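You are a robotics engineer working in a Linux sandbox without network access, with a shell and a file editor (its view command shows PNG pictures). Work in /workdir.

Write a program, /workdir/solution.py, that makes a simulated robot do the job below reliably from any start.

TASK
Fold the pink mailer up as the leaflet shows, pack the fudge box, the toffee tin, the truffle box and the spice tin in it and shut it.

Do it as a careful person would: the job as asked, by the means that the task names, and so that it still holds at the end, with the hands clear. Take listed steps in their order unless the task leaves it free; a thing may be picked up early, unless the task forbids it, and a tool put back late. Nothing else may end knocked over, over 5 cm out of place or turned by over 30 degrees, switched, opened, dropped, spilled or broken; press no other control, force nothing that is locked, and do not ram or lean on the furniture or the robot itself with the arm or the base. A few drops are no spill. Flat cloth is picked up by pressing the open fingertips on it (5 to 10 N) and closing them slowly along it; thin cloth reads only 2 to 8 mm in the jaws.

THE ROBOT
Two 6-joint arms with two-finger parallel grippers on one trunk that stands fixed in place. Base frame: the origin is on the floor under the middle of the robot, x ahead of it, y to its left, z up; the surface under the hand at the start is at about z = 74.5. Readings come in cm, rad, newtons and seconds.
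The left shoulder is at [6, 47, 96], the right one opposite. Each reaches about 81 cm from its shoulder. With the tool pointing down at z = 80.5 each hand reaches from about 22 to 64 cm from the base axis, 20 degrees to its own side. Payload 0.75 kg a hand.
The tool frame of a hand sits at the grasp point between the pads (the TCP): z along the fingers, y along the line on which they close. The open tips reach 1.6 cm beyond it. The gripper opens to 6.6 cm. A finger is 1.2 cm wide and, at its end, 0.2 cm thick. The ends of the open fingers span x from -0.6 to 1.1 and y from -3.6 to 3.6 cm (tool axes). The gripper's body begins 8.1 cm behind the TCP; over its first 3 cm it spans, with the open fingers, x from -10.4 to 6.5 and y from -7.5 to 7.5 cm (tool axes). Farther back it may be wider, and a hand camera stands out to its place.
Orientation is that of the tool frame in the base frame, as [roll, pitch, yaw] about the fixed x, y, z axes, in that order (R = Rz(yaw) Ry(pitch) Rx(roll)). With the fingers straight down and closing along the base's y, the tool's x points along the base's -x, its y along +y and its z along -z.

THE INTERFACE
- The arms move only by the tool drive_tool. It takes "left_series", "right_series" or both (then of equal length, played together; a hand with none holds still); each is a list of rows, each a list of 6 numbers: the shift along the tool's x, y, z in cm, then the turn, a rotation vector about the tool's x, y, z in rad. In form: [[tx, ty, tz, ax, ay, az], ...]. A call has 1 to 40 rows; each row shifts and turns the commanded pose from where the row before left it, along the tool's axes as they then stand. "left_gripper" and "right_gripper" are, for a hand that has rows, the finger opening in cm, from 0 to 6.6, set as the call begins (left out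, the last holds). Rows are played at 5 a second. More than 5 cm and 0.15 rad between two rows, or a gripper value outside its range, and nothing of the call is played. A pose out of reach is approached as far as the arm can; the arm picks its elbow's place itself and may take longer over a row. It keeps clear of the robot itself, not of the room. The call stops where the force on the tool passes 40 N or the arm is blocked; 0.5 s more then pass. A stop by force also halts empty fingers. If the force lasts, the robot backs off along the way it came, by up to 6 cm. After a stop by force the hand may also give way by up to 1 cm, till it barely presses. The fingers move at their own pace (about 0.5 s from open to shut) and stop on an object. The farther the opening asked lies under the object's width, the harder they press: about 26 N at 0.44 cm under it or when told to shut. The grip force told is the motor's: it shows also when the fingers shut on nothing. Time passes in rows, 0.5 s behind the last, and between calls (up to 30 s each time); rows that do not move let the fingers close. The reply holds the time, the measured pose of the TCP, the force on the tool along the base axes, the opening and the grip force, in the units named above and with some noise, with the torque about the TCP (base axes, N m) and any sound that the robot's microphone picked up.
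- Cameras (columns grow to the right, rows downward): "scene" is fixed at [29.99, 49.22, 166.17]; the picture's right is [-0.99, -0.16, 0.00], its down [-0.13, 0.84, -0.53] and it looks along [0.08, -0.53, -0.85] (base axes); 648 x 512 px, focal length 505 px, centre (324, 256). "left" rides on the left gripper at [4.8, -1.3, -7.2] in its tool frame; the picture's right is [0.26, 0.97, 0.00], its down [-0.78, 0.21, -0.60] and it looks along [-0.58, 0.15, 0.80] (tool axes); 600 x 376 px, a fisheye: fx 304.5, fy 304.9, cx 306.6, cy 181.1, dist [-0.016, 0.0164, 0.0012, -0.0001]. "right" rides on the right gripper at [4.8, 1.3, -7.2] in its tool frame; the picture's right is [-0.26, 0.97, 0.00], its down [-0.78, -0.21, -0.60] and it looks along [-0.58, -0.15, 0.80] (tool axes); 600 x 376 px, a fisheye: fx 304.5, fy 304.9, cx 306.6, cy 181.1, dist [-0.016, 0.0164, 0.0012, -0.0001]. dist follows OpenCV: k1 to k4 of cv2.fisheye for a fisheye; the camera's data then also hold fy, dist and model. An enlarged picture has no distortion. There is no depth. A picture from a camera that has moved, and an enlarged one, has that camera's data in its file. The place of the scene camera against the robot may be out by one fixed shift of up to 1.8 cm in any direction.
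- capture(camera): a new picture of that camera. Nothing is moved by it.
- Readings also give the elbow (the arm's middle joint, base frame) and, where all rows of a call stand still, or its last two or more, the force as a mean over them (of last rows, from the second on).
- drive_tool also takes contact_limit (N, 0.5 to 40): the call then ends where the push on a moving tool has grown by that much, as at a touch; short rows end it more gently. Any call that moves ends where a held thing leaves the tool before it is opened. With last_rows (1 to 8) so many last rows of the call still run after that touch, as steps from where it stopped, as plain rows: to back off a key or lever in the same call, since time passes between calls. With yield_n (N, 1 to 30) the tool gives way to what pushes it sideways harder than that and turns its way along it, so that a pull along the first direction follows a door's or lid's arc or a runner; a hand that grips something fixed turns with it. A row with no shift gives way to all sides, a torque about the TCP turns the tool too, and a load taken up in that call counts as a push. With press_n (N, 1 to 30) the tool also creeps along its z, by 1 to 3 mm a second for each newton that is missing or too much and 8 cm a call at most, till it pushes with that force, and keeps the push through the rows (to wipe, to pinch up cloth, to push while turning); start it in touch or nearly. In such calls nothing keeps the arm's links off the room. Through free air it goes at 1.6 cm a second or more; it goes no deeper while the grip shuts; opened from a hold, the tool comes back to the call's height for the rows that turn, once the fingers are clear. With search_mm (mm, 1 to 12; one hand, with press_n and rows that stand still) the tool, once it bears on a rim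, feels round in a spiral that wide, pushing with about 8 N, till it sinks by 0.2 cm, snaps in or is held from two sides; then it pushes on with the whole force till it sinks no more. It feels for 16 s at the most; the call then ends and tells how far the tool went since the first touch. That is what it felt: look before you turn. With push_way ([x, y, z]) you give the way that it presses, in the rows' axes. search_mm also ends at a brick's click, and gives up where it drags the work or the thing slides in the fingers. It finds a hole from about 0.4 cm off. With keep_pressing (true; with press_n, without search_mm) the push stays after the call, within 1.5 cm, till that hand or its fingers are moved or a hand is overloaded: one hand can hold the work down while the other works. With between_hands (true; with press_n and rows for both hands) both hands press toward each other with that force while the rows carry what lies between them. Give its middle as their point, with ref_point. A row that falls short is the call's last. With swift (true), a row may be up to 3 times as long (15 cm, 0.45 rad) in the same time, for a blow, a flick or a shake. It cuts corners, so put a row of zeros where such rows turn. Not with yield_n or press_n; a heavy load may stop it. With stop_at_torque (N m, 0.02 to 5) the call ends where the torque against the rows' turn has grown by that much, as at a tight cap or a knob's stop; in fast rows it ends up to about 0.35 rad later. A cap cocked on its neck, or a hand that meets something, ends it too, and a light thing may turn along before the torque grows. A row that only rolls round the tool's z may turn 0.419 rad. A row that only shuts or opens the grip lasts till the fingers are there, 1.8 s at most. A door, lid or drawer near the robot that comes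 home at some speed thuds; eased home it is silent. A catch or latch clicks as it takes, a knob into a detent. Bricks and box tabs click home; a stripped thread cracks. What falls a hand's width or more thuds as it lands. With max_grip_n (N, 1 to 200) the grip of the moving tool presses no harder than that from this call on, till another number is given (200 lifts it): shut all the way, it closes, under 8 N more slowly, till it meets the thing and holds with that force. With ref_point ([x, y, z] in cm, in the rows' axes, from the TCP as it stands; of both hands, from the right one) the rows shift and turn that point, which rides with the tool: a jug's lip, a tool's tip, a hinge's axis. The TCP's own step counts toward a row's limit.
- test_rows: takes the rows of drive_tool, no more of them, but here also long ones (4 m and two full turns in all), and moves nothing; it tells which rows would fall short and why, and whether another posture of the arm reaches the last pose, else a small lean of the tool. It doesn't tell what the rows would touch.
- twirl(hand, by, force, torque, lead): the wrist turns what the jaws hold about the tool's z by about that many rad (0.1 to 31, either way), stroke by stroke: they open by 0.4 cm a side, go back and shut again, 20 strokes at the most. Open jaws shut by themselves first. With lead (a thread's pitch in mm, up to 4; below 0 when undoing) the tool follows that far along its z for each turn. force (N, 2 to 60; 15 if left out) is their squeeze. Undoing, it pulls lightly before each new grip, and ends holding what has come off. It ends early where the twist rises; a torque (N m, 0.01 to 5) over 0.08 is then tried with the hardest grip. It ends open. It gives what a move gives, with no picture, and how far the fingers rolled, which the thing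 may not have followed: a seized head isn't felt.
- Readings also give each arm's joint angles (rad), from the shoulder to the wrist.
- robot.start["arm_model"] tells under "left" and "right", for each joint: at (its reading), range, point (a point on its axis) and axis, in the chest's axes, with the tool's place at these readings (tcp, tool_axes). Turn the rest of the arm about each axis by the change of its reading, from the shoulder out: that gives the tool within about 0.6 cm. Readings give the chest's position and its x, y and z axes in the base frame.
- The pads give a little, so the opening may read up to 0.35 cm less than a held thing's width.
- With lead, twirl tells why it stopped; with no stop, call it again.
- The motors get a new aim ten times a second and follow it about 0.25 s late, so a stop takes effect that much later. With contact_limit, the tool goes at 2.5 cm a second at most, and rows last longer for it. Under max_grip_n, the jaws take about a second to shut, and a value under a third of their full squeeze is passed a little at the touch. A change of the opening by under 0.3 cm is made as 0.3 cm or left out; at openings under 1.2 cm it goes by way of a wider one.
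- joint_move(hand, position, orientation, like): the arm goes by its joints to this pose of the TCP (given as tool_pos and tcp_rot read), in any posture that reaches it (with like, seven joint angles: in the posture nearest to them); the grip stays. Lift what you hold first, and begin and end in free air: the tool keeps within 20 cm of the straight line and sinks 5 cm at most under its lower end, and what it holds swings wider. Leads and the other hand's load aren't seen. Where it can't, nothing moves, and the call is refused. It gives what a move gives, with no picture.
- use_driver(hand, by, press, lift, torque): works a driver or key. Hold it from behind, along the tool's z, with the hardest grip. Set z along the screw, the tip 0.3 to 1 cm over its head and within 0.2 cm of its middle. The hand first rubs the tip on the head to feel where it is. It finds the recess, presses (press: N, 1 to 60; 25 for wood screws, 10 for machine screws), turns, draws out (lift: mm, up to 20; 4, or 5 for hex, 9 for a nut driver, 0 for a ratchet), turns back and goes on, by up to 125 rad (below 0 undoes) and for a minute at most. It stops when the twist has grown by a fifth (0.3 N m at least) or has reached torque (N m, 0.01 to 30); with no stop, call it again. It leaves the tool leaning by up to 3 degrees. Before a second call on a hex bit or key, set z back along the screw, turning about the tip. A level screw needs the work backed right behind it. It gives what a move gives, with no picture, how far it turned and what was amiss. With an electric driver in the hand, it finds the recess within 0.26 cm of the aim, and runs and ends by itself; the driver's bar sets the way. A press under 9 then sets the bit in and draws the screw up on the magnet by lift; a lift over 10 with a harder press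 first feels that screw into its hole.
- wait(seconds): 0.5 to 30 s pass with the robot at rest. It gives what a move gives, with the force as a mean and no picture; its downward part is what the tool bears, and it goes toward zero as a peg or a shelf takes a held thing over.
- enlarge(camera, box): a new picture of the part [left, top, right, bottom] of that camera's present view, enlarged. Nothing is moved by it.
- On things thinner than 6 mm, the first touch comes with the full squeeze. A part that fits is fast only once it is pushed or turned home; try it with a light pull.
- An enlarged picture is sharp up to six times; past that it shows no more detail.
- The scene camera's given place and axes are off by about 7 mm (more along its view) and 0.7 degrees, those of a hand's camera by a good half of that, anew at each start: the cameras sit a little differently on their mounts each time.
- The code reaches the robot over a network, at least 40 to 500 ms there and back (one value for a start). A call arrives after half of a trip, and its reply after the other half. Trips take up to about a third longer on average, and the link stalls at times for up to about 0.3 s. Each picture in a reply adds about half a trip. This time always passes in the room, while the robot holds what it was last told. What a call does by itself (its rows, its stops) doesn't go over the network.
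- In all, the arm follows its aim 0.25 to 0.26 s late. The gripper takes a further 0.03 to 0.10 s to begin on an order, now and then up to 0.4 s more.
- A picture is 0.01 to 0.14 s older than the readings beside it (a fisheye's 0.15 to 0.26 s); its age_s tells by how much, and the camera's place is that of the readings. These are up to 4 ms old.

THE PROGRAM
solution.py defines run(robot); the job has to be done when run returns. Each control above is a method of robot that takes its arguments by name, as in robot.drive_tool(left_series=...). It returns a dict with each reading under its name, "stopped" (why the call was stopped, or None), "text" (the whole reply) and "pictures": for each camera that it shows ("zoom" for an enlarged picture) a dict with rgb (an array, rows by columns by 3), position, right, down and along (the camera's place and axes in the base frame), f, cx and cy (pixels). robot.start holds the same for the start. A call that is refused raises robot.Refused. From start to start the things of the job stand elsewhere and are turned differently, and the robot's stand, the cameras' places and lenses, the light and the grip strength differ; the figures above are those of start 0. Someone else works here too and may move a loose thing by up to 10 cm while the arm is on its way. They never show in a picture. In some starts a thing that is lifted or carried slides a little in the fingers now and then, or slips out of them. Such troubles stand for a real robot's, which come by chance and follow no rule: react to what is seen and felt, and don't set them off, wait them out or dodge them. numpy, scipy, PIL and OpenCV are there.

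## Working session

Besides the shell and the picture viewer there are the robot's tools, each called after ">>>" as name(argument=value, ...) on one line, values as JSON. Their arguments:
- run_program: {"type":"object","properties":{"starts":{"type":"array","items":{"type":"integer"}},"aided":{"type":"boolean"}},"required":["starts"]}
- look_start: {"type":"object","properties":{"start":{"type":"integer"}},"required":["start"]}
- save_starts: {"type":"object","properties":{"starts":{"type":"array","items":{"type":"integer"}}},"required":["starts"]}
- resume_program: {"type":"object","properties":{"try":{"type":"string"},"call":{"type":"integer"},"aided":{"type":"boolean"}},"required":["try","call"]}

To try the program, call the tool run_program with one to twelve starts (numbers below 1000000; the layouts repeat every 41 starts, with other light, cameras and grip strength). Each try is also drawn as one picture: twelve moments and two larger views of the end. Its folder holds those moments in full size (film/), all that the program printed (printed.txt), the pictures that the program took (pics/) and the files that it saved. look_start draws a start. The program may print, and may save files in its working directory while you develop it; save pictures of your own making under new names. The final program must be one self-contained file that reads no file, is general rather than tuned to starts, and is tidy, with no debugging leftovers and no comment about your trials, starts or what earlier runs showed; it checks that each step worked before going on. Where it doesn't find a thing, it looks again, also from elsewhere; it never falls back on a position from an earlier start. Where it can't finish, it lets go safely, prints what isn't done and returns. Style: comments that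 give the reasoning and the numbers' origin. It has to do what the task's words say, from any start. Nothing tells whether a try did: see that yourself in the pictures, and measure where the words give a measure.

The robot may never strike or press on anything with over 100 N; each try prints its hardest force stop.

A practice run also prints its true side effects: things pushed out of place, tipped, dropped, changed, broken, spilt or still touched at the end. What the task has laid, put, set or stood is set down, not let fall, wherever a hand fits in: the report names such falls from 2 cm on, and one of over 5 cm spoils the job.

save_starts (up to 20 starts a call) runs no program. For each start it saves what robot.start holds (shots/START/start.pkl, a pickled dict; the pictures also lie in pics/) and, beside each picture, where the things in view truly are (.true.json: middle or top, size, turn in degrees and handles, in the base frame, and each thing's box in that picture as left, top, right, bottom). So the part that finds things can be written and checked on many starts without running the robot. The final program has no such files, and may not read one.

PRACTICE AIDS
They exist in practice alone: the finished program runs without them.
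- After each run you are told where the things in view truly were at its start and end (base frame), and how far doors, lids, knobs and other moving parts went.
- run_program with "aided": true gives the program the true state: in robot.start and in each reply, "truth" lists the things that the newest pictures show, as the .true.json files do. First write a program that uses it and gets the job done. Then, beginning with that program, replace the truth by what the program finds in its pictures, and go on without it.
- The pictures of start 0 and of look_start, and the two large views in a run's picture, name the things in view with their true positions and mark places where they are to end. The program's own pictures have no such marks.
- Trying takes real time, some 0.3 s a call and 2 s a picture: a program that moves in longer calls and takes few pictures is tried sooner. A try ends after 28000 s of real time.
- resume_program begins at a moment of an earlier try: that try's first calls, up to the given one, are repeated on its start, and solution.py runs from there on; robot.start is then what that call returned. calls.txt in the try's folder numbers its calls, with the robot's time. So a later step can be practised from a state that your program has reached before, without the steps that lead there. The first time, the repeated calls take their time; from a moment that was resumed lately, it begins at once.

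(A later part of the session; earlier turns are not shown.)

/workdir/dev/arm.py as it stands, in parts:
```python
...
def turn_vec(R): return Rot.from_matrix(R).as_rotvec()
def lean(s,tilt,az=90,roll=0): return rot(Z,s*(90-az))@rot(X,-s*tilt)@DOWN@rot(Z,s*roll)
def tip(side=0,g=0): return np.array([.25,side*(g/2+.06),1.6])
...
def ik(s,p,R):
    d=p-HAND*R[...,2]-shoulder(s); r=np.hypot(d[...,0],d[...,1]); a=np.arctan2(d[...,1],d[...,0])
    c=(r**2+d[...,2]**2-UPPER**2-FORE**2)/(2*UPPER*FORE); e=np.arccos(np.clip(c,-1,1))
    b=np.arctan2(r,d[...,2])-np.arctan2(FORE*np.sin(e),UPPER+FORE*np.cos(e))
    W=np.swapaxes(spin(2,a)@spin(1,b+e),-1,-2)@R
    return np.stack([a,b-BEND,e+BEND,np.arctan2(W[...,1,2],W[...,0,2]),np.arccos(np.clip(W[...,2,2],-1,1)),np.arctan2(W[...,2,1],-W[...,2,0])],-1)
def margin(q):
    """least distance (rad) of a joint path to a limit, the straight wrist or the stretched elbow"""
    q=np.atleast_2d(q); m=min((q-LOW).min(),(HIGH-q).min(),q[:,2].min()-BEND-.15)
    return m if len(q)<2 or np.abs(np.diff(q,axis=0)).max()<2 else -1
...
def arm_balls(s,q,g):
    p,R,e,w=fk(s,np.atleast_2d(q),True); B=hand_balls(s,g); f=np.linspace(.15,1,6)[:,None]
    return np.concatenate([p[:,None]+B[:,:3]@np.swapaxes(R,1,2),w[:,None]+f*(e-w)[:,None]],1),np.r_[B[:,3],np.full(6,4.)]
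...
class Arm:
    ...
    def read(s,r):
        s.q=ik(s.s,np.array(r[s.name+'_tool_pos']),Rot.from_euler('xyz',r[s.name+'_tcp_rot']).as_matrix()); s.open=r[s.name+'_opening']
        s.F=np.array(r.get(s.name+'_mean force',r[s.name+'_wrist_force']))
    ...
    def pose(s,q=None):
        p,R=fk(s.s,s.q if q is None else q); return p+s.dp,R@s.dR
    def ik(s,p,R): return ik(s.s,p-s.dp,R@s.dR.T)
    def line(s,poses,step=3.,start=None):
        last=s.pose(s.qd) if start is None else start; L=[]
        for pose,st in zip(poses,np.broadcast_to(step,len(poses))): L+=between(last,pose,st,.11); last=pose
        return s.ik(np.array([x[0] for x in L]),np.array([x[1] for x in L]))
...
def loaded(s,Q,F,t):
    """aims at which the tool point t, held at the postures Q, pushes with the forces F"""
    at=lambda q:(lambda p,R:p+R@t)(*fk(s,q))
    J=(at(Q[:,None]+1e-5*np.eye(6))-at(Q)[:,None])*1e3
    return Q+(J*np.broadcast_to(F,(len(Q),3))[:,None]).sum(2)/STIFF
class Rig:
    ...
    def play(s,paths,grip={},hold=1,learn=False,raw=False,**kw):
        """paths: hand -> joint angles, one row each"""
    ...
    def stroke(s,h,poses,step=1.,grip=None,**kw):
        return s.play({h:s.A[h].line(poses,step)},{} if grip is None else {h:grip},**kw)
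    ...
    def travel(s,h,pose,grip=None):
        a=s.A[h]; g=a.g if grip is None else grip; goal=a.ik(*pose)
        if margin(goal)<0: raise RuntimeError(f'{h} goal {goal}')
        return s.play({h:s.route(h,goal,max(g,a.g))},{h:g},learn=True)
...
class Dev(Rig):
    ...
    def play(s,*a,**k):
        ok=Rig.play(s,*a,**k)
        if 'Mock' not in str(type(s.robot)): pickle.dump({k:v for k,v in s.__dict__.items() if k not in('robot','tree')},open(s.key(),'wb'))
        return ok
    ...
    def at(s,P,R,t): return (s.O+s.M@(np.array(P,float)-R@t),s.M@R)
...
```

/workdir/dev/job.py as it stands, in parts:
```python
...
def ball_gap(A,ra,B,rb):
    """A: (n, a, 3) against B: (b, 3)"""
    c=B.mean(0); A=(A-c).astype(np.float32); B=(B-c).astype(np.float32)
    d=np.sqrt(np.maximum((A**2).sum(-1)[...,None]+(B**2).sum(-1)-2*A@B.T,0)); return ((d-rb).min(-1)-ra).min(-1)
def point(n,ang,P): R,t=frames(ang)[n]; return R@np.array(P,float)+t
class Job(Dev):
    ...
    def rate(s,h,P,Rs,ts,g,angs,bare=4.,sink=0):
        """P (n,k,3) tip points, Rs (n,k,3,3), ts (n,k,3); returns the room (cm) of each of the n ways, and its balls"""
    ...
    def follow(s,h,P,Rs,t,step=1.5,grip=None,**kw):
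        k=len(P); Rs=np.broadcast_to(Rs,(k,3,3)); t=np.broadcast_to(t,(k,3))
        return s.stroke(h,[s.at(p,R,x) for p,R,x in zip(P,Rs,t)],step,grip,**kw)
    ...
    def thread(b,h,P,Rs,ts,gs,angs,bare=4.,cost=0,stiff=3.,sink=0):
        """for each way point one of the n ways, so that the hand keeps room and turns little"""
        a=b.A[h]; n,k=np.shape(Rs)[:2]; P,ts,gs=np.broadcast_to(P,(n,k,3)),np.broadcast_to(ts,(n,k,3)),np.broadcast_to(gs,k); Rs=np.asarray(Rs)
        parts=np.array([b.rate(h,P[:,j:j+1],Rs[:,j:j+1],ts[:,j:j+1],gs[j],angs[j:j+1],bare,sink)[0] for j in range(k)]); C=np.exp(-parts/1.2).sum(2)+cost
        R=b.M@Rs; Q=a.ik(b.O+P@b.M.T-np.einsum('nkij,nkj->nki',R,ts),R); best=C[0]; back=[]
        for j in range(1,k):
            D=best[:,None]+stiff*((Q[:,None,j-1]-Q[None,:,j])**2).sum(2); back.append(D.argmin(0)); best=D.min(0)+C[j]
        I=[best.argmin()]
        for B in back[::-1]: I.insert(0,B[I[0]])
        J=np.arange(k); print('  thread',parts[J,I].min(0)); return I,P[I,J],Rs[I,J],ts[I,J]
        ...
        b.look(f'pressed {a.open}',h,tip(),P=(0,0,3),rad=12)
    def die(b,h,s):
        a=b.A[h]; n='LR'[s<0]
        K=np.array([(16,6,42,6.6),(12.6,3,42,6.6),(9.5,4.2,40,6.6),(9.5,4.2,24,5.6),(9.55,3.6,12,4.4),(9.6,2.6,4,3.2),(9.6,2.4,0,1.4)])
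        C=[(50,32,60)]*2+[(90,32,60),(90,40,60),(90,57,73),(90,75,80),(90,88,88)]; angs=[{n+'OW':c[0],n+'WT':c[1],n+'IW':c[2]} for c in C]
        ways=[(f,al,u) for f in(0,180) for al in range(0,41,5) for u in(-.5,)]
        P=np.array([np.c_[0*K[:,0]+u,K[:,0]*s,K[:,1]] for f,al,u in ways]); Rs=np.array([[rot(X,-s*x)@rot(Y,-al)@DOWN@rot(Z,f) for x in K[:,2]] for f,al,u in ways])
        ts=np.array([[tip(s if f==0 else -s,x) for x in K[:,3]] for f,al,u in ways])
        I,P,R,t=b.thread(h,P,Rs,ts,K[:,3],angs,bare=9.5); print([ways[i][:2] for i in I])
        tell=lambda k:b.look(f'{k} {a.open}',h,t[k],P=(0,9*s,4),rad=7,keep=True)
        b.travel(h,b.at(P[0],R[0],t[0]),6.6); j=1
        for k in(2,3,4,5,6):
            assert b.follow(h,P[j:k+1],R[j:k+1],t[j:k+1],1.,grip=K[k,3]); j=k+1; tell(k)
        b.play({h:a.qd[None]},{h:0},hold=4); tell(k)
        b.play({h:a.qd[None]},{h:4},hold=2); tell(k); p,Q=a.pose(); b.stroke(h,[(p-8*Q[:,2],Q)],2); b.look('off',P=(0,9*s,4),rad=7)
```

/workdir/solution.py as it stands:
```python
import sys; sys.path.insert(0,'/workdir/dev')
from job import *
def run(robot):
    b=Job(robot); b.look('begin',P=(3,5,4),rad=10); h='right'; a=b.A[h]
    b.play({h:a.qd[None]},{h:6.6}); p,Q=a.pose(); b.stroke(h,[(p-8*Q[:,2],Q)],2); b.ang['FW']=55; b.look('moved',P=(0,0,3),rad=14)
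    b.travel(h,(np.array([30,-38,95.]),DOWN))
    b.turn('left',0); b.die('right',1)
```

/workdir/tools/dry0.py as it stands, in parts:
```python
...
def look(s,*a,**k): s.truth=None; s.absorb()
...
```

```bash
cd /workdir; cat dev/arm.py; cat dev/model.py
```

```text
from model import *
import re
from scipy.spatial import cKDTree
SIDES={'left':1,'right':-1}; OTHER={'left':'right','right':'left'}
def turn_vec(R): return Rot.from_matrix(R).as_rotvec()
def lean(s,tilt,az=90,roll=0): return rot(Z,s*(90-az))@rot(X,-s*tilt)@DOWN@rot(Z,s*roll)
def tip(side=0,g=0): return np.array([.25,side*(g/2+.06),1.6])
UPPER,BEND,FORE,HAND=30.585,.196,30.,19.98
LOW=np.array([-3.05,-1.82,.03,-3.05,.12,-3.05]); HIGH=np.array([3.05,1.22,3.11,3.05,2.2,3.05])
def spin(k,a):
    R=np.zeros(np.shape(a)+(3,3)); i,j=(k+1)%3,(k+2)%3
    R[...,k,k]=1; R[...,i,i]=R[...,j,j]=np.cos(a); R[...,j,i]=np.sin(a); R[...,i,j]=-np.sin(a); return R
def shoulder(s): return np.array([6.,47*s,96.])
def fk(s,q,joints=False):
    q=np.asarray(q); A=spin(2,q[...,0]); F=A@spin(1,q[...,1]+q[...,2])
    e=shoulder(s)+UPPER*(A@spin(1,q[...,1]+BEND))[...,2]; w=e+FORE*F[...,2]
    R=F@spin(2,q[...,3])@spin(1,q[...,4])@spin(2,q[...,5]); p=w+HAND*R[...,2]
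    return (p,R,e,w) if joints else (p,R)
def ik(s,p,R):
    d=p-HAND*R[...,2]-shoulder(s); r=np.hypot(d[...,0],d[...,1]); a=np.arctan2(d[...,1],d[...,0])
    c=(r**2+d[...,2]**2-UPPER**2-FORE**2)/(2*UPPER*FORE); e=np.arccos(np.clip(c,-1,1))
    b=np.arctan2(r,d[...,2])-np.arctan2(FORE*np.sin(e),UPPER+FORE*np.cos(e))
    W=np.swapaxes(spin(2,a)@spin(1,b+e),-1,-2)@R
    return np.stack([a,b-BEND,e+BEND,np.arctan2(W[...,1,2],W[...,0,2]),np.arccos(np.clip(W[...,2,2],-1,1)),np.arctan2(W[...,2,1],-W[...,2,0])],-1)
def margin(q):
    """least distance (rad) of a joint path to a limit, the straight wrist or the stretched elbow"""
    q=np.atleast_2d(q); m=min((q-LOW).min(),(HIGH-q).min(),q[:,2].min()-BEND-.15)
    return m if len(q)<2 or np.abs(np.diff(q,axis=0)).max()<2 else -1
def hand_balls(s,g):
    B=[]
    for sg in(1,-1):
        for d,xs,y,r in((1.2,(.2,),.35,.45),(2.4,(-.45,.6),.7,.55),(3.6,(-.9,.8),1.0,.7),(5,(-1.4,1.0),1.35,.9),(6.8,(-2,0,1.6),1.7,1.05),(8.3,(-1,1),1.7,1.1)):
            B+=[(x,sg*(g/2+y),1.6-d,r) for x in xs]
    B+=[(x,y,-8.7,1.6) for x in(-.8,.8) for y in np.linspace(-6.4,6.4,7)]
    B+=[(-9.3,y,-11.3,2.3) for y in(-.8,.8)]+[(-7.6,0,-12.7,2.5),(-4.5,0,-12.2,1.6),(5.3,-1.3*s,-8,1.5),(3.3,-s,-9,1.2),(0,0,-12,3.3),(0,0,-16,3.3),(0,0,-20,3.6)]
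    return np.array(B)
def arm_balls(s,q,g):
    p,R,e,w=fk(s,np.atleast_2d(q),True); B=hand_balls(s,g); f=np.linspace(.15,1,6)[:,None]
    return np.concatenate([p[:,None]+B[:,:3]@np.swapaxes(R,1,2),w[:,None]+f*(e-w)[:,None]],1),np.r_[B[:,3],np.full(6,4.)]
def panel_grid(step=.7):
    G={}
    for n in NAMES:
        poly=np.array(PANELS[n][3]); lo,hi=poly.min(0),poly.max(0)
        g=np.stack(np.meshgrid(*[np.linspace(a+.02,b-.02,int((b-a)/step)+2) for a,b in zip(lo,hi)]),-1).reshape(-1,2); g=np.r_[g[inside(poly,g)],poly]
        G[n]=np.c_[g,np.full(len(g),T/2)]
    return G
GRID=panel_grid()
def cloud(angs,skip=()):
    return np.vstack([GRID[n]@R.T+t for a in angs for n,(R,t) in frames(a).items() if n not in skip])
def between(a,b,step,turn):
    (p0,R0),(p,R)=a,b; w=turn_vec(R0.T@R); k=int(max(np.linalg.norm(p-p0)/step,np.linalg.norm(w)/turn)+1-1e-6) or 1
    return [(p0+(p-p0)*j/k,R0@Rot.from_rotvec(w*j/k).as_matrix()) for j in range(1,k+1)]
class Arm:
    def __init__(s,name,r):
        s.name=name; s.s=SIDES[name]
        s.lo=np.array([-3.5,-8,-13,-4.5,-2,-4])*1e-3; s.hi=np.array([3.5,30,4,4.5,8,4])*1e-3
        s.read(r); s.sync(); s.dp=np.zeros(3); s.dR=np.eye(3); s.g=s.open
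    def read(s,r):
        s.q=ik(s.s,np.array(r[s.name+'_tool_pos']),Rot.from_euler('xyz',r[s.name+'_tcp_rot']).as_matrix()); s.open=r[s.name+'_opening']
        s.F=np.array(r.get(s.name+'_mean force',r[s.name+'_wrist_force']))
    def sync(s): s.qc=s.q.copy(); s.qd=s.q.copy()
    def pose(s,q=None):
        p,R=fk(s.s,s.q if q is None else q); return p+s.dp,R@s.dR
    def ik(s,p,R): return ik(s.s,p-s.dp,R@s.dR.T)
    def line(s,poses,step=3.,start=None):
        last=s.pose(s.qd) if start is None else start; L=[]
        for pose,st in zip(poses,np.broadcast_to(step,len(poses))): L+=between(last,pose,st,.11); last=pose
        return s.ik(np.array([x[0] for x in L]),np.array([x[1] for x in L]))
STIFF=np.array([160,200,200,50,150,8.])
def loaded(s,Q,F,t):
    """aims at which the tool point t, held at the postures Q, pushes with the forces F"""
    at=lambda q:(lambda p,R:p+R@t)(*fk(s,q))
    J=(at(Q[:,None]+1e-5*np.eye(6))-at(Q)[:,None])*1e3
    return Q+(J*np.broadcast_to(F,(len(Q),3))[:,None]).sum(2)/STIFF
class Rig:
    def __init__(s,robot):
        s.robot=robot; s.r=robot.start; s.A={h:Arm(h,s.r) for h in SIDES}
        s.scene=robot.start['pictures'].get('scene') or s.cap('scene'); s.truth=robot.start.get("truth"); s.ang={n:0 for n in NAMES[1:]}; s.rng=np.random.default_rng(0)
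        s.tree=None
    cap=Bot.cap; zoom=Bot.zoom
    def play(s,paths,grip={},hold=1,learn=False,raw=False,**kw):
        """paths: hand -> joint angles, one row each"""
        n=max(len(q) for q in paths.values())+hold; plan={}; runs={}
        for h,Q in paths.items():
            a=s.A[h]
            if margin(np.r_[[a.qd],Q])<-.07 or (Q[:,2]<BEND+.01).any(): raise RuntimeError(f'{h} cannot reach {Q.min(0)} {Q.max(0)}')
            q=a.qd; o=a.qc-q; L=[]; run=np.zeros(6)
            for q2 in list(Q)+[Q[-1]]*(n-len(Q)):
                d=q2-q; o=np.clip(o+12*d,-a.hi,-a.lo); run=np.where(run*d>=0,run+d,d); q=q2; L.append((q,q if raw else q+o))
            plan[h]=L; runs[h]=run
        seq={h:[] for h in paths}; prev={h:fk(s.A[h].s,s.A[h].qc) for h in paths}
        for i in range(n):
            tgt={h:fk(s.A[h].s,plan[h][i][1]) for h in paths}
            k=max(len(between(prev[h],tgt[h],4.9,.148)) for h in paths)
            for h in paths:
                (p0,R0),(p,R)=prev[h],tgt[h]; w=turn_vec(R0.T@R)
                for j in range(1,k+1):
                    pj,Rj=p0+(p-p0)*j/k,R0@Rot.from_rotvec(w*j/k).as_matrix(); pp,Rp=prev[h]
                    seq[h].append(([float(x) for x in np.r_[Rp.T@(pj-pp),turn_vec(Rp.T@Rj)]],plan[h][i])); prev[h]=(pj,Rj)
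        N=len(seq[h])
        for a0 in range(0,N,40):
            args=dict(kw)
            for h in paths:
                args[h+'_series']=[x[0] for x in seq[h][a0:a0+40]]
                if h in grip: args[h+'_gripper']=s.A[h].g=grip[h]
            s.r=s.robot.drive_tool(**args)
            for a in s.A.values(): a.read(s.r)
            extra=[l for l in s.r['text'].split('\n') if not re.match(r'(stops so far|clock|left_|right_|chest|left joints|right joints)',l)]
            if extra: print('   NOTE',s.r['clock'],extra)
            for h in paths: a=s.A[h]; a.qd,a.qc=np.array(seq[h][min(N,a0+40)-1][1])
            if s.r['stopped']:
                for a in s.A.values(): a.sync()
                return False
        if raw:
            for h in paths: s.A[h].qd=s.A[h].q.copy()
        if learn:
            for h in paths:
                a=s.A[h]; e=a.q-a.qc; run=runs[h]
                a.lo=np.where(run>.02,a.lo+.5*np.clip(e-a.lo,-.01,.01),a.lo); a.hi=np.where(run<-.02,a.hi+.5*np.clip(e-a.hi,-.01,.01),a.hi); a.hi=np.maximum(a.hi,a.lo); a.qd=a.q.copy()
        return True
    def stroke(s,h,poses,step=1.,grip=None,**kw):
        return s.play({h:s.A[h].line(poses,step)},{} if grip is None else {h:grip},**kw)
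    def gaps(s,h,Q,g,tree,other=True):
        """clearance (cm) at each posture: of the card, the furniture and the other arm"""
        a=s.A[h]; P,r=arm_balls(a.s,Q,g); P=P+a.dp
        d=np.minimum(tree.query(P,distance_upper_bound=12)[0],P[...,2]-74.5)
        d=np.minimum(d,np.hypot(np.maximum(P[...,0]-18.3,0),np.maximum(P[...,2]-81.4,0)))
        if other:
            o=s.A[OTHER[h]]; Po,ro=arm_balls(o.s,o.q,o.g)
            d=np.minimum(d,(np.linalg.norm(P[:,:,None]-Po[0]-o.dp,axis=3)-ro).min(2)-1)
        return (d-r).min(1)
    def joint_line(s,h,qs):
        Q=[]
        for q0,q1 in zip(qs,qs[1:]):
            f=np.linspace(0,1,41)[:,None]; L=q0+f*(q1-q0); p,R=fk(s.A[h].s,L)
            c=np.max([np.linalg.norm(np.diff(p,axis=0),axis=1)/4.2,np.linalg.norm(turn_vec(np.swapaxes(R[:-1],1,2)@R[1:]),axis=1)/.135,np.full(40,np.abs(q1-q0).max()/40/.2)],0)
            c=np.r_[0,np.cumsum(c)]; Q+=list(q0+np.interp(np.linspace(0,c[-1],int(c[-1])+2)[1:],c,f[:,0])[:,None]*(q1-q0))
        return np.array(Q)
    def route(s,h,goal,g,room=2.5):
        a=s.A[h]; ends=np.array([a.q,goal]); e=s.gaps(h,ends,g,s.tree)-.3; pe,Re=fk(a.s,ends)
        def ok(Q):
            Q=np.r_[(Q+np.r_[[a.q],Q[:-1]])/2,Q]; p=fk(a.s,Q)[0]
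            need=np.minimum(room,(e+.15*np.linalg.norm(p[:,None]-pe,axis=2)).min(1)); return (s.gaps(h,Q,g,s.tree)>=need).all()
        C=[s.joint_line(h,ends)]
        if ok(C[0]): return C[0]
        for i in range(300):
            out=[a.ik(p+a.dp-R[:,2]*s.rng.uniform(0,8)+Z*s.rng.uniform(0,8+i/15)+s.rng.normal(size=3)*i/60*[1,1,0],R@a.dR) for p,R in zip(pe,Re)]
            if min(margin(q) for q in out)>0: C.append(s.joint_line(h,[a.q]+[out[:1],out[1:],out][i%3]+[goal]))
        for Q in sorted(C[1:],key=len):
            if ok(Q): return Q
        raise RuntimeError(f'no way for {h}; ends {e}')
    def travel(s,h,pose,grip=None):
        a=s.A[h]; g=a.g if grip is None else grip; goal=a.ik(*pose)
        if margin(goal)<0: raise RuntimeError(f'{h} goal {goal}')
        return s.play({h:s.route(h,goal,max(g,a.g))},{h:g},learn=True)
SHORT={'left':'L','right':'R','outer wall':'OW','wall top':'WT','inner wall':'IW','front ear':'FE','back ear':'BE','lid wing':'WG','front wall':'FW','back wall':'BW','lid':'LID','tuck flap':'TF'}
def short(n):
    n=n[12:]
    if n in SHORT: return SHORT[n]
    s,_,r=n.partition(' '); return SHORT.get(s,s)+SHORT.get(r,r)
class Dev(Rig):
    digits=0
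    """development only: state from the truth"""
    def key(s): return f"/workdir/dev/states/{s.r['clock']}_{s.r['left_tool_pos'][0]}_{s.r['right_tool_pos'][1]}.pkl"
    def __init__(s,robot):
        s.robot=robot; s.r=robot.start
        if s.r['clock']>0:
            val=lambda f:np.array(os.path.basename(f)[:-4].split('_'),float); f=min(os.listdir('/workdir/dev/states'),key=lambda f:np.abs((val(f)-val(s.key()))*[.3,1,1]).sum())
            s.__dict__.update(pickle.load(open('/workdir/dev/states/'+f,'rb'))); s.robot=robot; s.zoom(s.O+2*Z,20); s.absorb()
        else: Rig.__init__(s,robot); s.absorb()
    def play(s,*a,**k):
        ok=Rig.play(s,*a,**k)
        if 'Mock' not in str(type(s.robot)): pickle.dump({k:v for k,v in s.__dict__.items() if k not in('robot','tree')},open(s.key(),'wb'))
        return ok
    def absorb(s):
        for t in s.truth or []:
            if t['name']=='pink mailer': s.O,s.M=mailer([t]); s.info=f"[{t['centre']} yaw {t['yaw']+90:.0f} tilt {t['tilt']}]"
            elif 'now' in t: s.ang[short(t['name'])]=t['now']
        s.tree=cKDTree(s.O+cloud([s.ang])@s.M.T)
    def at(s,P,R,t): return (s.O+s.M@(np.array(P,float)-R@t),s.M@R)
    def where(s,h,t): p,R=s.A[h].pose(); return s.M.T@(p+R@t-s.O)
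    def on(s,n,ang,P): R,t=frames(ang)[n]; return R@np.array(P,float)+t
    def look(s,tag,h=None,t=None,cam='zoom',P=(2,0,6),rad=20,keep=False):
        if cam=='zoom': s.zoom(s.O+s.M@np.array(P,float),rad)
        else: s.cap(cam)
        O,M=s.O,s.M; s.absorb(); seen={short(t['name']) for t in s.truth or []}
        if keep: s.O,s.M=O,M
        print(tag,s.r['clock'],*((s.where(h,t),s.A[h].F.round()) if h else ()),s.info,' '.join(f"{k}={v:.{s.digits}f}{'' if k in seen else '?'}" for k,v in s.ang.items() if abs(v)>10**-s.digits*1.5))
    def press(s,spots,F=16):
        """spots: hand -> (point on the card in the mailer's frame, tool axes)"""
        t=tip()
        for h,(P,R) in spots.items(): s.travel(h,s.at(np.array(P)+2.5*Z,R,t),grip=0)
        Q={h:s.A[h].line([s.at(P,R,t)],.8) for h,(P,R) in spots.items()}
        s.play({h:np.r_[q,loaded(s.A[h].s,q[-1:],-F*Z*.5,t),loaded(s.A[h].s,q[-1:],-F*Z,t)] for h,q in Q.items()})
        s.play({h:loaded(s.A[h].s,s.A[h].q[None],-F*Z,t) for h in Q},hold=0)
    def rise(s,*hands,by=3):
        s.play({h:s.A[h].ik(s.A[h].pose()[0]+np.outer([0,by/2,by],Z),s.A[h].pose()[1]) for h in hands},hold=0)
from lib import *
from scipy.ndimage import map_coordinates
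T=0.3
def mirror(poly): return [(u,-v) for u,v in poly[::-1]]
def both(half): return half+mirror(half)
EAR=[(6.0,9.0),(11.27,9.0),(11.09,11.77),(9.69,14.23),(6.4,14.23),(6.0,13.83)]
LEFT={ # name: parent, hinge point (u,v), outward direction (u,v), outline, hinge edges omitted by rule
 'OW':('base',(0,9.3),(0,1),[(-5.65,9.3),(5.65,9.3),(5.82,9.9),(5.82,15.1),(-5.82,15.1),(-5.82,9.9)]),
 'WT':('OW',(0,15.1),(0,1),[(-5.4,15.1),(5.4,15.1),(5.37,15.8),(-5.37,15.8)]),
 'IW':('WT',(0,15.8),(0,1),[(-5.37,15.8),(5.37,15.8),(5.08,21.35),(4.0,21.35),(2.0,21.35),(-2.0,21.35),(-4.0,21.35),(-5.08,21.35)]),
 'BE':('BW',(0,9.0),(0,1),EAR),
 'FE':('FW',(0,9.0),(0,1),[(-u,v) for u,v in EAR[::-1]]),
 'WG':('LID',(0,8.15),(0,1),[(11.75,8.15),(21.75,8.15),(20.08,13.05),(16.4,13.05),(15.0,12.25),(13.8,11.4),(12.9,10.57),(12.25,9.75),(11.85,8.93)]),
}
PANELS={'base':(None,None,None,both([(5.65,9.3),(-5.65,9.3)])),
 'FW':('base',(-5.65,0),(-1,0),both([(-5.65,9.0),(-11.48,9.0),(-11.48,1.05),(-10.74,.74),(-10.43,.01)])),
 'BW':('base',(5.65,0),(1,0),both([(11.5,9.0),(5.65,9.0)])),
 'LID':('BW',(11.5,0),(1,0),both([(22.42,8.15),(11.5,8.15)])),
 'TF':('LID',(22.42,0),(1,0),both([(27.65,5.6),(27.48,6.4),(27.0,7.1),(26.3,7.57),(25.5,7.73),(22.42,7.73)]))}
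for side,sg in(('L',1),('R',-1)):
    for n,(par,hp,d,poly) in LEFT.items():
        PANELS[side+n]=(side+par if par in LEFT else par,(hp[0],sg*hp[1]),(d[0],sg*d[1]),poly if sg>0 else mirror(poly))
SLOTS=[[(a*1.8,b*8.42),(a*4.16,b*8.42),(a*4.16,b*8.89),(a*1.8,b*8.89)] for a in(1,-1) for b in(1,-1)]
NAMES=list(PANELS)
def inside(poly,pts):
    poly=np.asarray(poly); a=poly[None]; b=np.roll(poly,-1,0)[None]; x=pts[:,:1]; y=pts[:,1:2]
    with np.errstate(divide='ignore',invalid='ignore'):
        hit=((a[...,1]>y)!=(b[...,1]>y))&(x<a[...,0]+(y-a[...,1])*(b[...,0]-a[...,0])/(b[...,1]-a[...,1]))
    return hit.sum(1)%2==1
def frames(ang):
    F={'base':(np.eye(3),np.zeros(3))}
    for n in NAMES[1:]:
        par,hp,d,_=PANELS[n]; Q=rot([d[1],-d[0],0],ang.get(n,0.)); h=np.array([hp[0],hp[1],T/2]); R,t=F[par]
        F[n]=(R@Q,t+R@(h-Q@h))
    return F
def edge_samples(step=.35):
    S=[]
    for k,n in enumerate(NAMES):
        polys=[(PANELS[n][3],1)]+([(s,-1) for s in SLOTS] if n=='base' else [])
        for poly,sg in polys:
            p=np.array(poly,float); q=np.roll(p,-1,0); sg*=np.sign((p[:,0]*q[:,1]-p[:,1]*q[:,0]).sum())
            for a,b in zip(p,q):
                L=np.linalg.norm(b-a); t=(b-a)/L; o=sg*np.array([t[1],-t[0]])
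                if L<.4: continue
                m=max(1,int(L/step))
                for s in (np.arange(m)+.5)/m:
                    x=a+(b-a)*s
                    if n[1:]=='IW' and abs(x[1])>21.3 and 1.9<abs(x[0])<4.1: continue
                    hinge=any(inside(PANELS[j][3],(x+.05*o)[None])[0] for j in NAMES if j!=n)
                    if not hinge: S.append([k,*x,*t,*o])
    return np.array(S)
EDGE=edge_samples()
def edges3d(ang,eye,F=None,sel=None):
    """outline of the face that each panel shows to the eye: points, tangents, outward directions"""
    F=F or frames(ang); E=EDGE if sel is None else EDGE[sel]; k=E[:,0].astype(int)
    R=np.array([F[n][0] for n in NAMES]); t=np.array([F[n][1] for n in NAMES])
    h=np.einsum('ki,ki->k',eye-t,R[:,:,2])
    loc=np.c_[E[:,1:3],np.where(h>T/2,T,0)[k]]
    P=np.einsum('nij,nj->ni',R[k],loc)+t[k]
    return P,np.einsum('nij,nj->ni',R[k][:,:,:2],E[:,3:5]),np.einsum('nij,nj->ni',R[k][:,:,:2],E[:,5:7])
def hits(F,eye,P):
    """for each panel, the share of the way from the eye to each point at which the ray meets it (inf if not)"""
    out=np.full((len(NAMES),len(P)),np.inf)
    for k,n in enumerate(NAMES):
        R,t=F[n]; e=(eye-t)@R; q=(P-t)@R; w=T if e[2]>T/2 else 0
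        with np.errstate(divide='ignore',invalid='ignore'): s=(w-e[2])/(q[:,2]-e[2])
        x=e[:2]+s[:,None]*(q[:,:2]-e[:2]); ok=(s>0)&inside(PANELS[n][3],np.nan_to_num(x))
        out[k,ok]=s[ok]
    return out
def moved(c,R,t):
    """the camera c as seen in a frame whose pose in the base frame is R, t"""
    c=dict(c); c['position']=R.T@(np.array(c['position'])-t)
    for a in('right','down','along'): c[a]=R.T@np.array(c[a])
    return c
def nudged(c,x,about):
    c=dict(c); Q=Rot.from_rotvec(x[3:6]).as_matrix(); c['position']=about+Q@(c['position']-about)+x[:3]
    for a in('right','down','along'): c[a]=Q@c[a]
    return c
def pinkness(rgb,sigma=.8):
    a=np.log(cv2.GaussianBlur(rgb.astype(np.float32),(0,0),sigma)+25); return a[...,0]+a[...,2]-2*a[...,1],a.mean(2)
def draw(c,ang,im=None,col=(0,255,0),sc=1):
    im=cv2.resize(c['rgb'][:,:,::-1],None,fx=sc,fy=sc) if im is None else im
    F=frames(ang); P,_,_=edges3d(ang,c['position'],F); H=hits(F,c['position'],P); H[EDGE[:,0].astype(int),np.arange(len(P))]=np.inf
    for p in project(c,P[H.min(0)>.995]): cv2.circle(im,(int(p[0]*sc*4-2),int(p[1]*sc*4-2)),3,col,-1,shift=2)
    return im
def fit_flat(c,about,ranges=(40,30,20,12,8,5,3,3),ang={}):
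    m,lum=pinkness(c['rgb']); Hh,Ww=m.shape; x=np.zeros(6); c0=c
    for r in ranges:
        c=nudged(c0,x,about); P,Tn,On=edges3d(ang,c['position']); p=project(c,P)
        t=project(c,P+.05*Tn)-p; n=np.c_[t[:,1],-t[:,0]]; n/=np.linalg.norm(n,axis=1)[:,None]; n*=np.sign(((project(c,P+.05*On)-p)*n).sum(1))[:,None]
        ok=(p[:,0]>3)&(p[:,0]<Ww-3)&(p[:,1]>3)&(p[:,1]<Hh-3)
        if r>8: ok&=(hits(frames(ang),c['position'],P+On*.6).min(0)==np.inf)
        s=np.arange(-r-2,r+2.1,.5); Q=p[ok,None]+s[None,:,None]*n[ok,None]-.5
        v=map_coordinates(m,[Q[...,1],Q[...,0]],order=1,mode='nearest'); l=map_coordinates(lum,[Q[...,1],Q[...,0]],order=1,mode='nearest')
        g=(v[:,:-4]-v[:,4:])*(np.minimum(l[:,:-4],np.roll(l,-6,1)[:,4:])>4.5)*(v[:,:-4]>.05); s=s[2:-2]
        k=(g*np.exp(-.5*(s/r)**2)).argmax(1); i=np.arange(len(k)); w=np.clip(g[i,k]/.1,0,1)*(g[i,k]>.03)
        kk=np.clip(k,1,len(s)-2); a,b_,d=g[i,kk-1],g[i,kk],g[i,kk+1]; off=s[kk]+.25*np.clip((a-d)/np.minimum(a-2*b_+d,-1e-6),-1,1)
        J=np.stack([((project(nudged(c0,x+1e-4*e,about),P[ok])-p[ok])*n[ok]).sum(1)/1e-4 for e in np.eye(6)],1)
        pr=np.diag(1/np.array([.7,.7,.7,.07,.07,.07])**2); dx=np.zeros(6); sg=max(.5,r/5)
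        for it in range(6):
            res=off-J@dx; ww=w/(1+(res/(sg*(3 if it<2 else 1)))**2)/sg**2/6
            dx=np.linalg.solve(J.T@(J*ww[:,None])+pr,J.T@(ww*off)-pr@x)
        x=x+dx
    return nudged(c0,x,about),x,int(((np.abs(res)<1)&(w>0)).sum()),np.median(np.abs(res[w>0]))
```

```bash
cd /workdir; ls runs/069_start5/pics; cat tools/mont.py
```

```text
220_zoom.json
220_zoom.png
221_zoom.json
221_zoom.png
222_zoom.json
222_zoom.png
225_zoom.json
225_zoom.png
230_zoom.json
230_zoom.png
233_zoom.json
233_zoom.png
235_zoom.json
235_zoom.png
238_zoom.json
238_zoom.png
241_zoom.json
241_zoom.png
import sys, cv2, numpy as np, glob, os
# usage: mont.py run cols scale patterns...   (run: 'last' or number)
run=sys.argv[1]; cols=int(sys.argv[2]); sc=float(sys.argv[3])
ds=sorted(glob.glob('/workdir/runs/*'))
d=ds[-1] if run=='last' else [x for x in ds if os.path.basename(x).startswith(run)][-1]
fs=[]
for p in sys.argv[4:]: fs+=sorted(glob.glob(f'{d}/pics/{p}*.png')) or sorted(glob.glob(f'{d}/{p}*.png'))
ims=[]
for f in fs:
    a=cv2.imread(f); a=cv2.resize(a,None,fx=sc,fy=sc,interpolation=cv2.INTER_AREA if sc<1 else cv2.INTER_CUBIC)
    cv2.putText(a,os.path.basename(f)[:-4],(3,14),0,.5,(0,255,0),1); ims.append(a)
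rows=[]
for k in range(0,len(ims),cols):
    r=ims[k:k+cols]; h=max(a.shape[0] for a in r)
    rows.append(np.hstack([np.pad(a,((0,h-a.shape[0]),(0,0),(0,0))) for a in r]))
w=max(r.shape[1] for r in rows)
cv2.imwrite('/workdir/pics/a.png',np.vstack([np.pad(r,((0,0),(0,w-r.shape[1]),(0,0))) for r in rows]))
print(d,len(ims))
```

View /workdir/runs/069_start5/film.png

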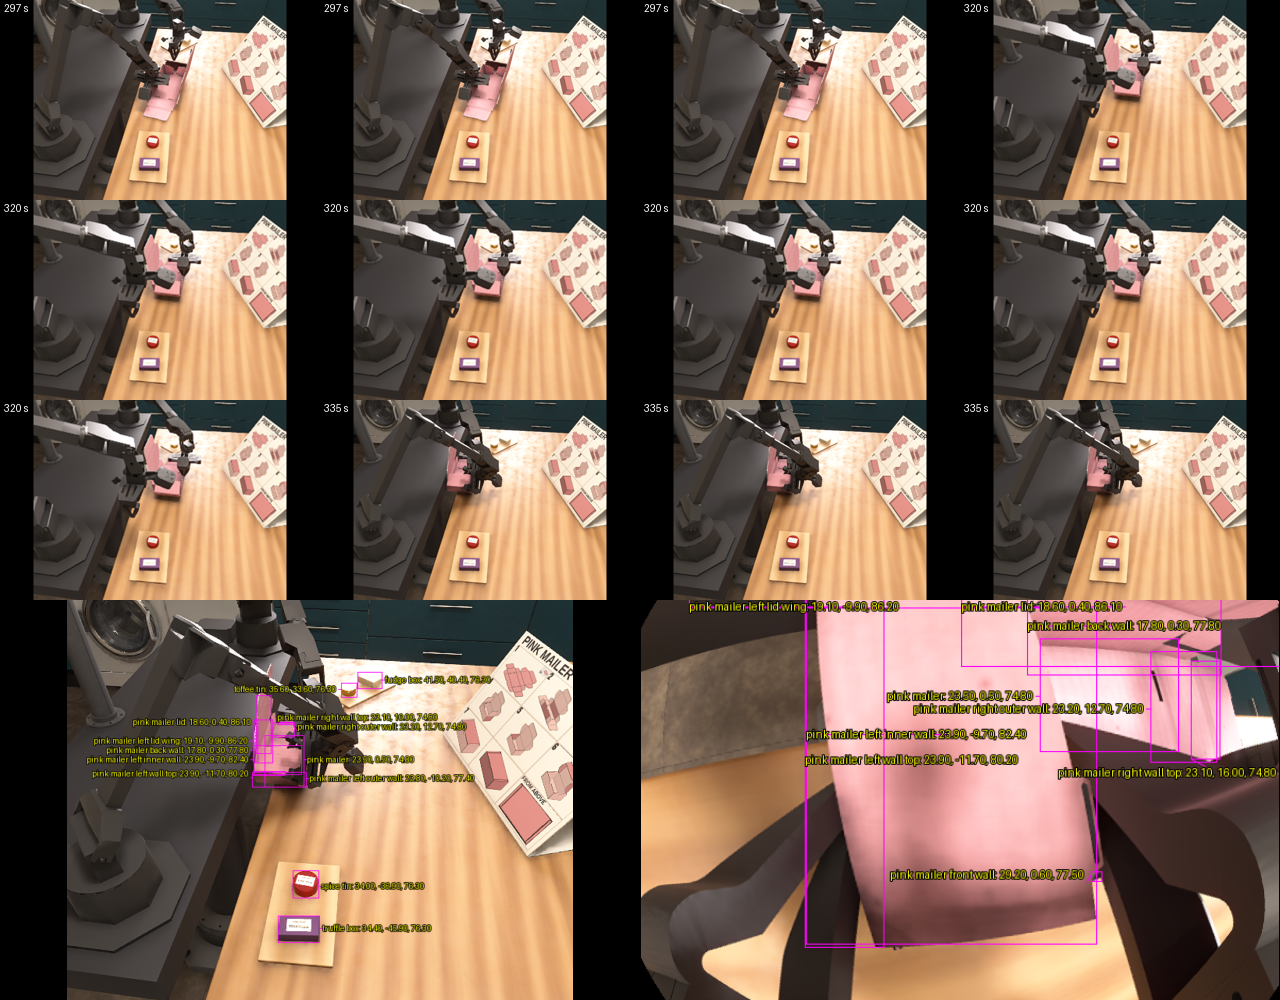

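```bash
cd /workdir; python3 tools/mont.py last 3 0.6 230 233 235 238 241; ls runs/069_start5/film; cat tools/dry.py; cat dev/lib.py | head -70
```

```text
/workdir/runs/069_start5 5
00_297s.png
01_297s.png
02_297s.png
03_320s.png
04_320s.png
05_320s.png
06_320s.png
07_320s.png
08_320s.png
09_335s.png
10_335s.png
11_335s.png
# kinematic dry run: dry.py START|state.pkl  (no physics; catches reach and coding errors)
import sys,pickle,json,runpy,glob,numpy as np
from scipy.spatial.transform import Rotation as Rot
class Mock:
    class Refused(Exception): pass
    def __init__(s,k):
        if k[0]=='t':  # tCLOCK: the newest saved state at that time
            import os; d=pickle.load(open(max(glob.glob(f'/workdir/dev/states/{k[1:]}_*'),key=os.path.getmtime),'rb')); s.start={**d['r'],'truth':d['truth'],'pictures':{}}
        else:
            s.start=pickle.load(open(f'/workdir/shots/{k}/start.pkl','rb')); tr={}
            for f in glob.glob(f'/workdir/shots/{k}/pics/*.true.json'):
                d=json.load(open(f))
                for t in (d if isinstance(d,list) else d['things']): tr[t['name']]=t
            s.start['truth']=list(tr.values())
        s.r={**s.start,'text':'clock','stopped':None}; s.pics=pickle.load(open('/workdir/shots/5/start.pkl','rb'))['pictures']; s.pics.update(s.start['pictures'])
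    def drive_tool(s,**k):
        s.r=dict(s.r)
        for h in('left','right'):
            if h+'_series' in k:
                p=np.array(s.r[h+'_tool_pos']); R=Rot.from_euler('xyz',s.r[h+'_tcp_rot']).as_matrix(); n=len(k[h+'_series'])
                for row in k[h+'_series']: p=p+R@row[:3]; R=R@Rot.from_rotvec(row[3:]).as_matrix()
                s.r[h+'_tool_pos']=list(p); s.r[h+'_tcp_rot']=list(Rot.from_matrix(R).as_euler('xyz'))
                if h+'_gripper' in k: s.r[h+'_opening']=k[h+'_gripper']
        s.r['clock']=round(s.r['clock']+n/5+.8,1); return s.r
    def wait(s,seconds): return s.r
    def capture(s,camera): return {**s.r,'pictures':s.pics}
    def enlarge(s,camera,box): return {**s.r,'pictures':{'zoom':s.pics[camera]}}
import os; os.chdir('/tmp'); m=Mock(sys.argv[1]); runpy.run_path('/workdir/solution.py')['run'](m); print('dry ok',m.r['clock'])
import numpy as np, json, os, time, cv2, pickle
from scipy.spatial.transform import Rotation as Rot
np.set_printoptions(precision=2,suppress=True,linewidth=160)
def unit(v):
    v=np.asarray(v,float); return v/np.linalg.norm(v)
def axes(z,x=None,y=None):
    z=unit(z)
    if x is not None:
        x=unit(np.asarray(x,float)-z*np.dot(x,z)); y=np.cross(z,x)
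    else:
        y=unit(np.asarray(y,float)-z*np.dot(y,z)); x=np.cross(y,z)
    return np.c_[x,y,z]
def rot(axis,deg): return Rot.from_rotvec(unit(axis)*np.radians(deg)).as_matrix()
def project(c,P):
    q=(np.atleast_2d(P)-np.array(c['position']))@np.array([c['right'],c['down'],c['along']]).T
    if c.get('model')=='fisheye':
        r=np.hypot(q[:,0],q[:,1]); th=np.arctan2(r,q[:,2]); k=c['dist']
        s=th*(1+k[0]*th**2+k[1]*th**4+k[2]*th**6+k[3]*th**8)/np.maximum(r,1e-9)
        return np.c_[c['cx']+c['f']*q[:,0]*s,c['cy']+c['fy']*q[:,1]*s]
    return np.c_[c['cx']+c['f']*q[:,0]/q[:,2],c['cy']+c['f']*q[:,1]/q[:,2]]
class Bot:
    def __init__(s,robot):
        s.robot=robot; s.r=robot.start; s.cmd={h:s.pose(h) for h in('left','right')}
        s.scene=robot.start['pictures'].get('scene') or s.cap('scene')
    def pose(s,h): return np.array(s.r[h+'_tool_pos']),Rot.from_euler('xyz',s.r[h+'_tcp_rot']).as_matrix()
    def force(s,h): return np.array(s.r.get(h+'_mean force',s.r[h+'_wrist_force']))
    def cap(s,c):
        r=s.robot.capture(camera=c); s.truth=r.get('truth'); return r['pictures'][c]
    def zoom(s,P,rad):
        p=project(s.scene,P)[0]; w=rad*s.scene['f']/np.linalg.norm(np.array(P)-s.scene['position'])
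        b=[max(0,p[0]-w*1.26),max(0,p[1]-w),min(648,p[0]+w*1.26),min(512,p[1]+w)]
        r=s.robot.enlarge(camera='scene',box=[int(x) for x in b]); s.truth=r.get('truth'); return r['pictures']['zoom']
    def drive(s,paths,grip={},step=3.,turn=.12,hold=1,**kw):
        """paths: hand -> list of (p,R) way points, the same number for each hand"""
        poses={h:[] for h in paths}; n=len(next(iter(paths.values())))
        last=dict(s.cmd)
        for i in range(n):
            k=1
            for h in paths:
                p,R=paths[h][i]; p0,R0=last[h]
                k=max(k,int(np.ceil(max(np.linalg.norm(p-p0)/step,np.linalg.norm(Rot.from_matrix(R0.T@R).as_rotvec())/turn)-1e-6)))
            for h in paths:
                p,R=paths[h][i]; p=np.array(p,float); p0,R0=last[h]; w=Rot.from_matrix(R0.T@R).as_rotvec()
                poses[h]+=[(p0+(p-p0)*j/k,R0@Rot.from_rotvec(w*j/k).as_matrix()) for j in range(1,k+1)]
                last[h]=(p,R)
        for h in paths: poses[h]+=[poses[h][-1]]*hold
        N=len(poses[h])
        for a in range(0,N,40):
            args=dict(kw)
            for h in paths:
                rows=[]; p0,R0=s.cmd[h]
                for p,R in poses[h][a:a+40]:
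                    rows.append([float(x) for x in np.r_[R0.T@(p-p0),Rot.from_matrix(R0.T@R).as_rotvec()]]); p0,R0=p,R
                args[h+'_series']=rows
                if h in grip: args[h+'_gripper']=grip[h]
            s.r=s.robot.drive_tool(**args); s.truth=s.r.get('truth')
            if 'sound' in s.r['text'] or 'hear' in s.r['text']: print('   SOUND',[l for l in s.r['text'].split('\n') if 'sound' in l or 'hear' in l])
            if s.r['stopped']:
                import re
                m=re.search(r'row (\d+)',s.r['stopped']); i=a+int(m.group(1))-1 if m else min(N,a+40)-1
                if 'changed by as much' not in s.r['stopped']: print('   STOP',s.r['stopped'])
                for h in paths:
                    i=min(i,N-1); p,R=poses[h][i]; p0=poses[h][i-1][0] if i>a else s.cmd[h][0]
                    d=p-p0
                    if np.linalg.norm(d)>1e-6:
                        d=unit(d); p=p+d*np.dot(s.pose(h)[0]-p,d)
                    s.cmd[h]=(p,R)
                return False
            for h in paths: s.cmd[h]=poses[h][min(N,a+40)-1]
        return True
```

View /workdir/pics/a.png

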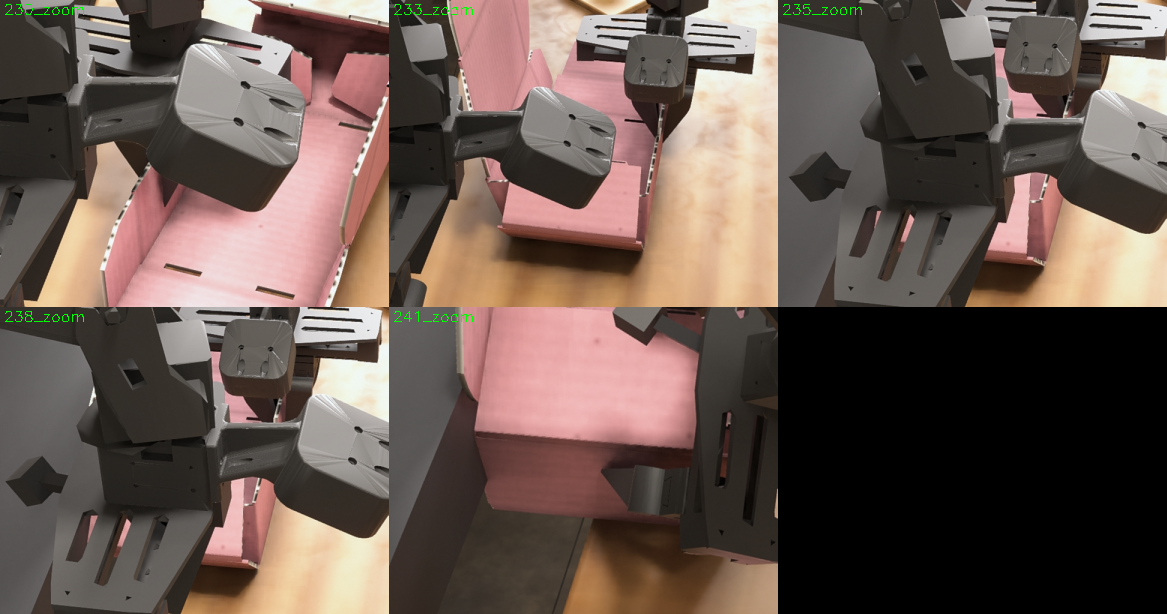

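```bash
cd /workdir; tail -25 runs/069_start5/calls.txt | cut -c1-150
python3 - <<'E'
import re
s=open('/workdir/dev/job.py').read()
i=s.index("    def die(b,h,s):")
s=s[:i]+'''    def let_go(b,h,g=6.6,by=8):
        a=b.A[h]; b.play({h:a.q[None]},{h:g}); p,Q=a.pose(); b.stroke(h,[(p-by*Q[:,2],Q)],2)
    def back(b,h,y=0):
        a=b.A[h]; s=a.s; v=-6*s; top=point('FW',b.ang,(-11.5,v,0)); u=min(top[0]+2,-5.65); P=np.array([-5.65,v,2.2]); best=(-9,)
        yaw=np.degrees(turn_vec(b.M)[2])%360
        for ro in(90,-90):
            R=lean(-s,35,90,ro); F=[(b.O+x*(np.array([23.15,y,74.5])-b.O),rot(Z,yaw+min(1,2*x)*(180-yaw))) for x in np.linspace(0,1,16)]
            Q=np.array([a.ik(O+M@(P-R@tip()),M@R) for O,M in F]); m=margin(Q); print(ro,round(m,2),(R@[-1,0,0]),end='; ')
            if m>.1 and R[2,0]>best[0]: best=(R[2,0],R,Q,F[-1])
        _,R,Q,F=best
        b.travel(h,b.at(np.array([u,v,2.2])-6*R[:,2],R,tip()),6.6); b.follow(h,[(u,v,2.2)],R,tip(),1.5); b.follow(h,[P],R,tip(),.6,grip=0,hold=3); b.ang['FW']=90
        b.play({h:Q}); b.O,b.M=F; b.ang['BW']=90
        for k in range(2): b.play({h:loaded(s,a.q[None],-10*X-4*Z,tip())},hold=2)
        b.look(f'pressed {a.open}',h,tip(),P=(0,0,3),rad=12)
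    def die(b,h,s):
        a=b.A[h]; n='LR'[s<0]
        K=np.array([(16,7,55,6.6,0),(13.2,4.1,55,6.6,0),(11.3,4.7,55,6.6,2),(9.5,4.8,52,6.6,5),(9.5,4.6,30,5.2,5),(9.55,3.6,12,4.2,3),(9.6,2.6,4,3.,2),(9.6,2.4,0,1.4,0)])
        C=[(50,32,60)]*2+[(70,32,60),(90,32,60),(90,32,60),(90,57,73),(90,75,80),(90,88,88)]; angs=[{n+'OW':c[0],n+'WT':c[1],n+'IW':c[2]} for c in C]
        ways=[(f,al,u) for f in(0,180) for al in range(0,41,5) for u in(-.5,)]
        P=np.array([np.c_[0*K[:,0]+u,K[:,0]*s,K[:,1]] for f,al,u in ways]); Rs=np.array([[rot(X,-s*x)@rot(Y,-al)@DOWN@rot(Z,f) for x in K[:,2]] for f,al,u in ways])
        ts=np.array([[tip(s if f==0 else -s,x) for x in K[:,3]] for f,al,u in ways])
        I,P,R,t=b.thread(h,P,Rs,ts,K[:,3],angs,bare=9.5); print([ways[i][:2] for i in I])
        tell=lambda k:b.look(f'{k} {a.open}',h,t[k],P=(0,9*s,4),rad=7,keep=True)
        b.travel(h,b.at(P[0],R[0],t[0]),6.6); j=1; last=b.at(P[0],R[0],t[0]); F0=0
        for k in(3,4,5,6,7):
            Q=[]
            for i in range(j,k+1):
                q=a.line([b.at(P[i],R[i],t[i])],1.,last); last=b.at(P[i],R[i],t[i]); Q+=list(loaded(a.s,q,np.outer(np.linspace(K[i-1,4],K[i,4],len(q)+1)[1:],-s*b.M[:,1]),t[i]))
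            assert b.play({h:np.array(Q)},{h:K[k,3]}); j=k+1; tell(k)
        b.play({h:a.qd[None]},{h:0},hold=4); tell(k)
        b.play({h:a.qd[None]},{h:4},hold=2); tell(k); p,Q=a.pose(); b.stroke(h,[(p-8*Q[:,2],Q)],2); b.look('off',P=(0,9*s,4),rad=7)
'''
s=s.replace('''C=np.exp(-parts/1.2).sum(2)+cost''','''C=np.exp(-parts/1.2).sum(2)+cost''')
s=s.replace('''        parts=np.array([b.rate(h,P[:,j:j+1],Rs[:,j:j+1],ts[:,j:j+1],gs[j],angs[j:j+1],bare,sink)[0] for j in range(k)]);''','''        o=b.A[OTHER[h]]; OB,ro=arm_balls(o.s,o.q,o.g); rated=[b.rate(h,P[:,j:j+1],Rs[:,j:j+1],ts[:,j:j+1],gs[j],angs[j:j+1],bare,sink) for j in range(k)]
        parts=np.array([np.c_[p,ball_gap(B,r,OB[0]+o.dp,ro)-.7] for p,B,r in rated]);''')
open('/workdir/dev/job.py','w').write(s)
E
cat > solution.py <<'E'
import sys; sys.path.insert(0,'/workdir/dev')
from job import *
def run(robot):
    b=Job(robot); b.let_go('left'); b.ang['FW']=55; b.look('free',P=(0,0,3),rad=14)
    b.back('left'); b.die('right',1)
E
tools/py tools/dry.py t320.2
```

```text
171 295.8 s drive_tool
172 296.0 s enlarge
173 297.4 s drive_tool
174 297.7 s enlarge
175 298.0 s enlarge
176 298.3 s enlarge
177 300.0 s drive_tool
178 301.9 s drive_tool
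179 302.1 s enlarge
180 305.7 s drive_tool
181 309.2 s drive_tool
182 310.9 s drive_tool
183 312.8 s drive_tool
184 313.0 s enlarge
185 320.2 s drive_tool
186 320.4 s enlarge
187 325.0 s drive_tool
188 325.2 s enlarge
189 326.6 s drive_tool
190 327.8 s drive_tool
191 328.0 s enlarge
192 330.6 s drive_tool
193 333.3 s drive_tool
194 333.5 s enlarge
195 335.3 s drive_tool
free 323.2 [[37.5, -3.5, 74.6] yaw -13 tilt 0] FW=87 BW=74 LID=10 LOW=49 LWT=32? LIW=60? LBE=83? LFE=84 LWG=19? RBE=-6
90 -1 [0.   0.82 0.57]; -90 -1 [ 0.   -0.82 -0.57]; Traceback (most recent call last):
  File "/workdir/tools/dry.py", line 28, in <module>
    import os; os.chdir('/tmp'); m=Mock(sys.argv[1]); runpy.run_path('/workdir/solution.py')['run'](m); print('dry ok',m.r['clock'])
                                                      ~~~~~~~~~~~~~~~~~~~~~~~~~~~~~~~~~~~~~~~~~~~~~^^^
  File "/workdir/solution.py", line 5, in run
    b.back('left'); b.die('right',1)
    ~~~~~~^^^^^^^^
  File "/workdir/dev/job.py", line 233, in back
    _,R,Q,F=best
    ^^^^^^^
ValueError: not enough values to unpack (expected 4, got 1)
```

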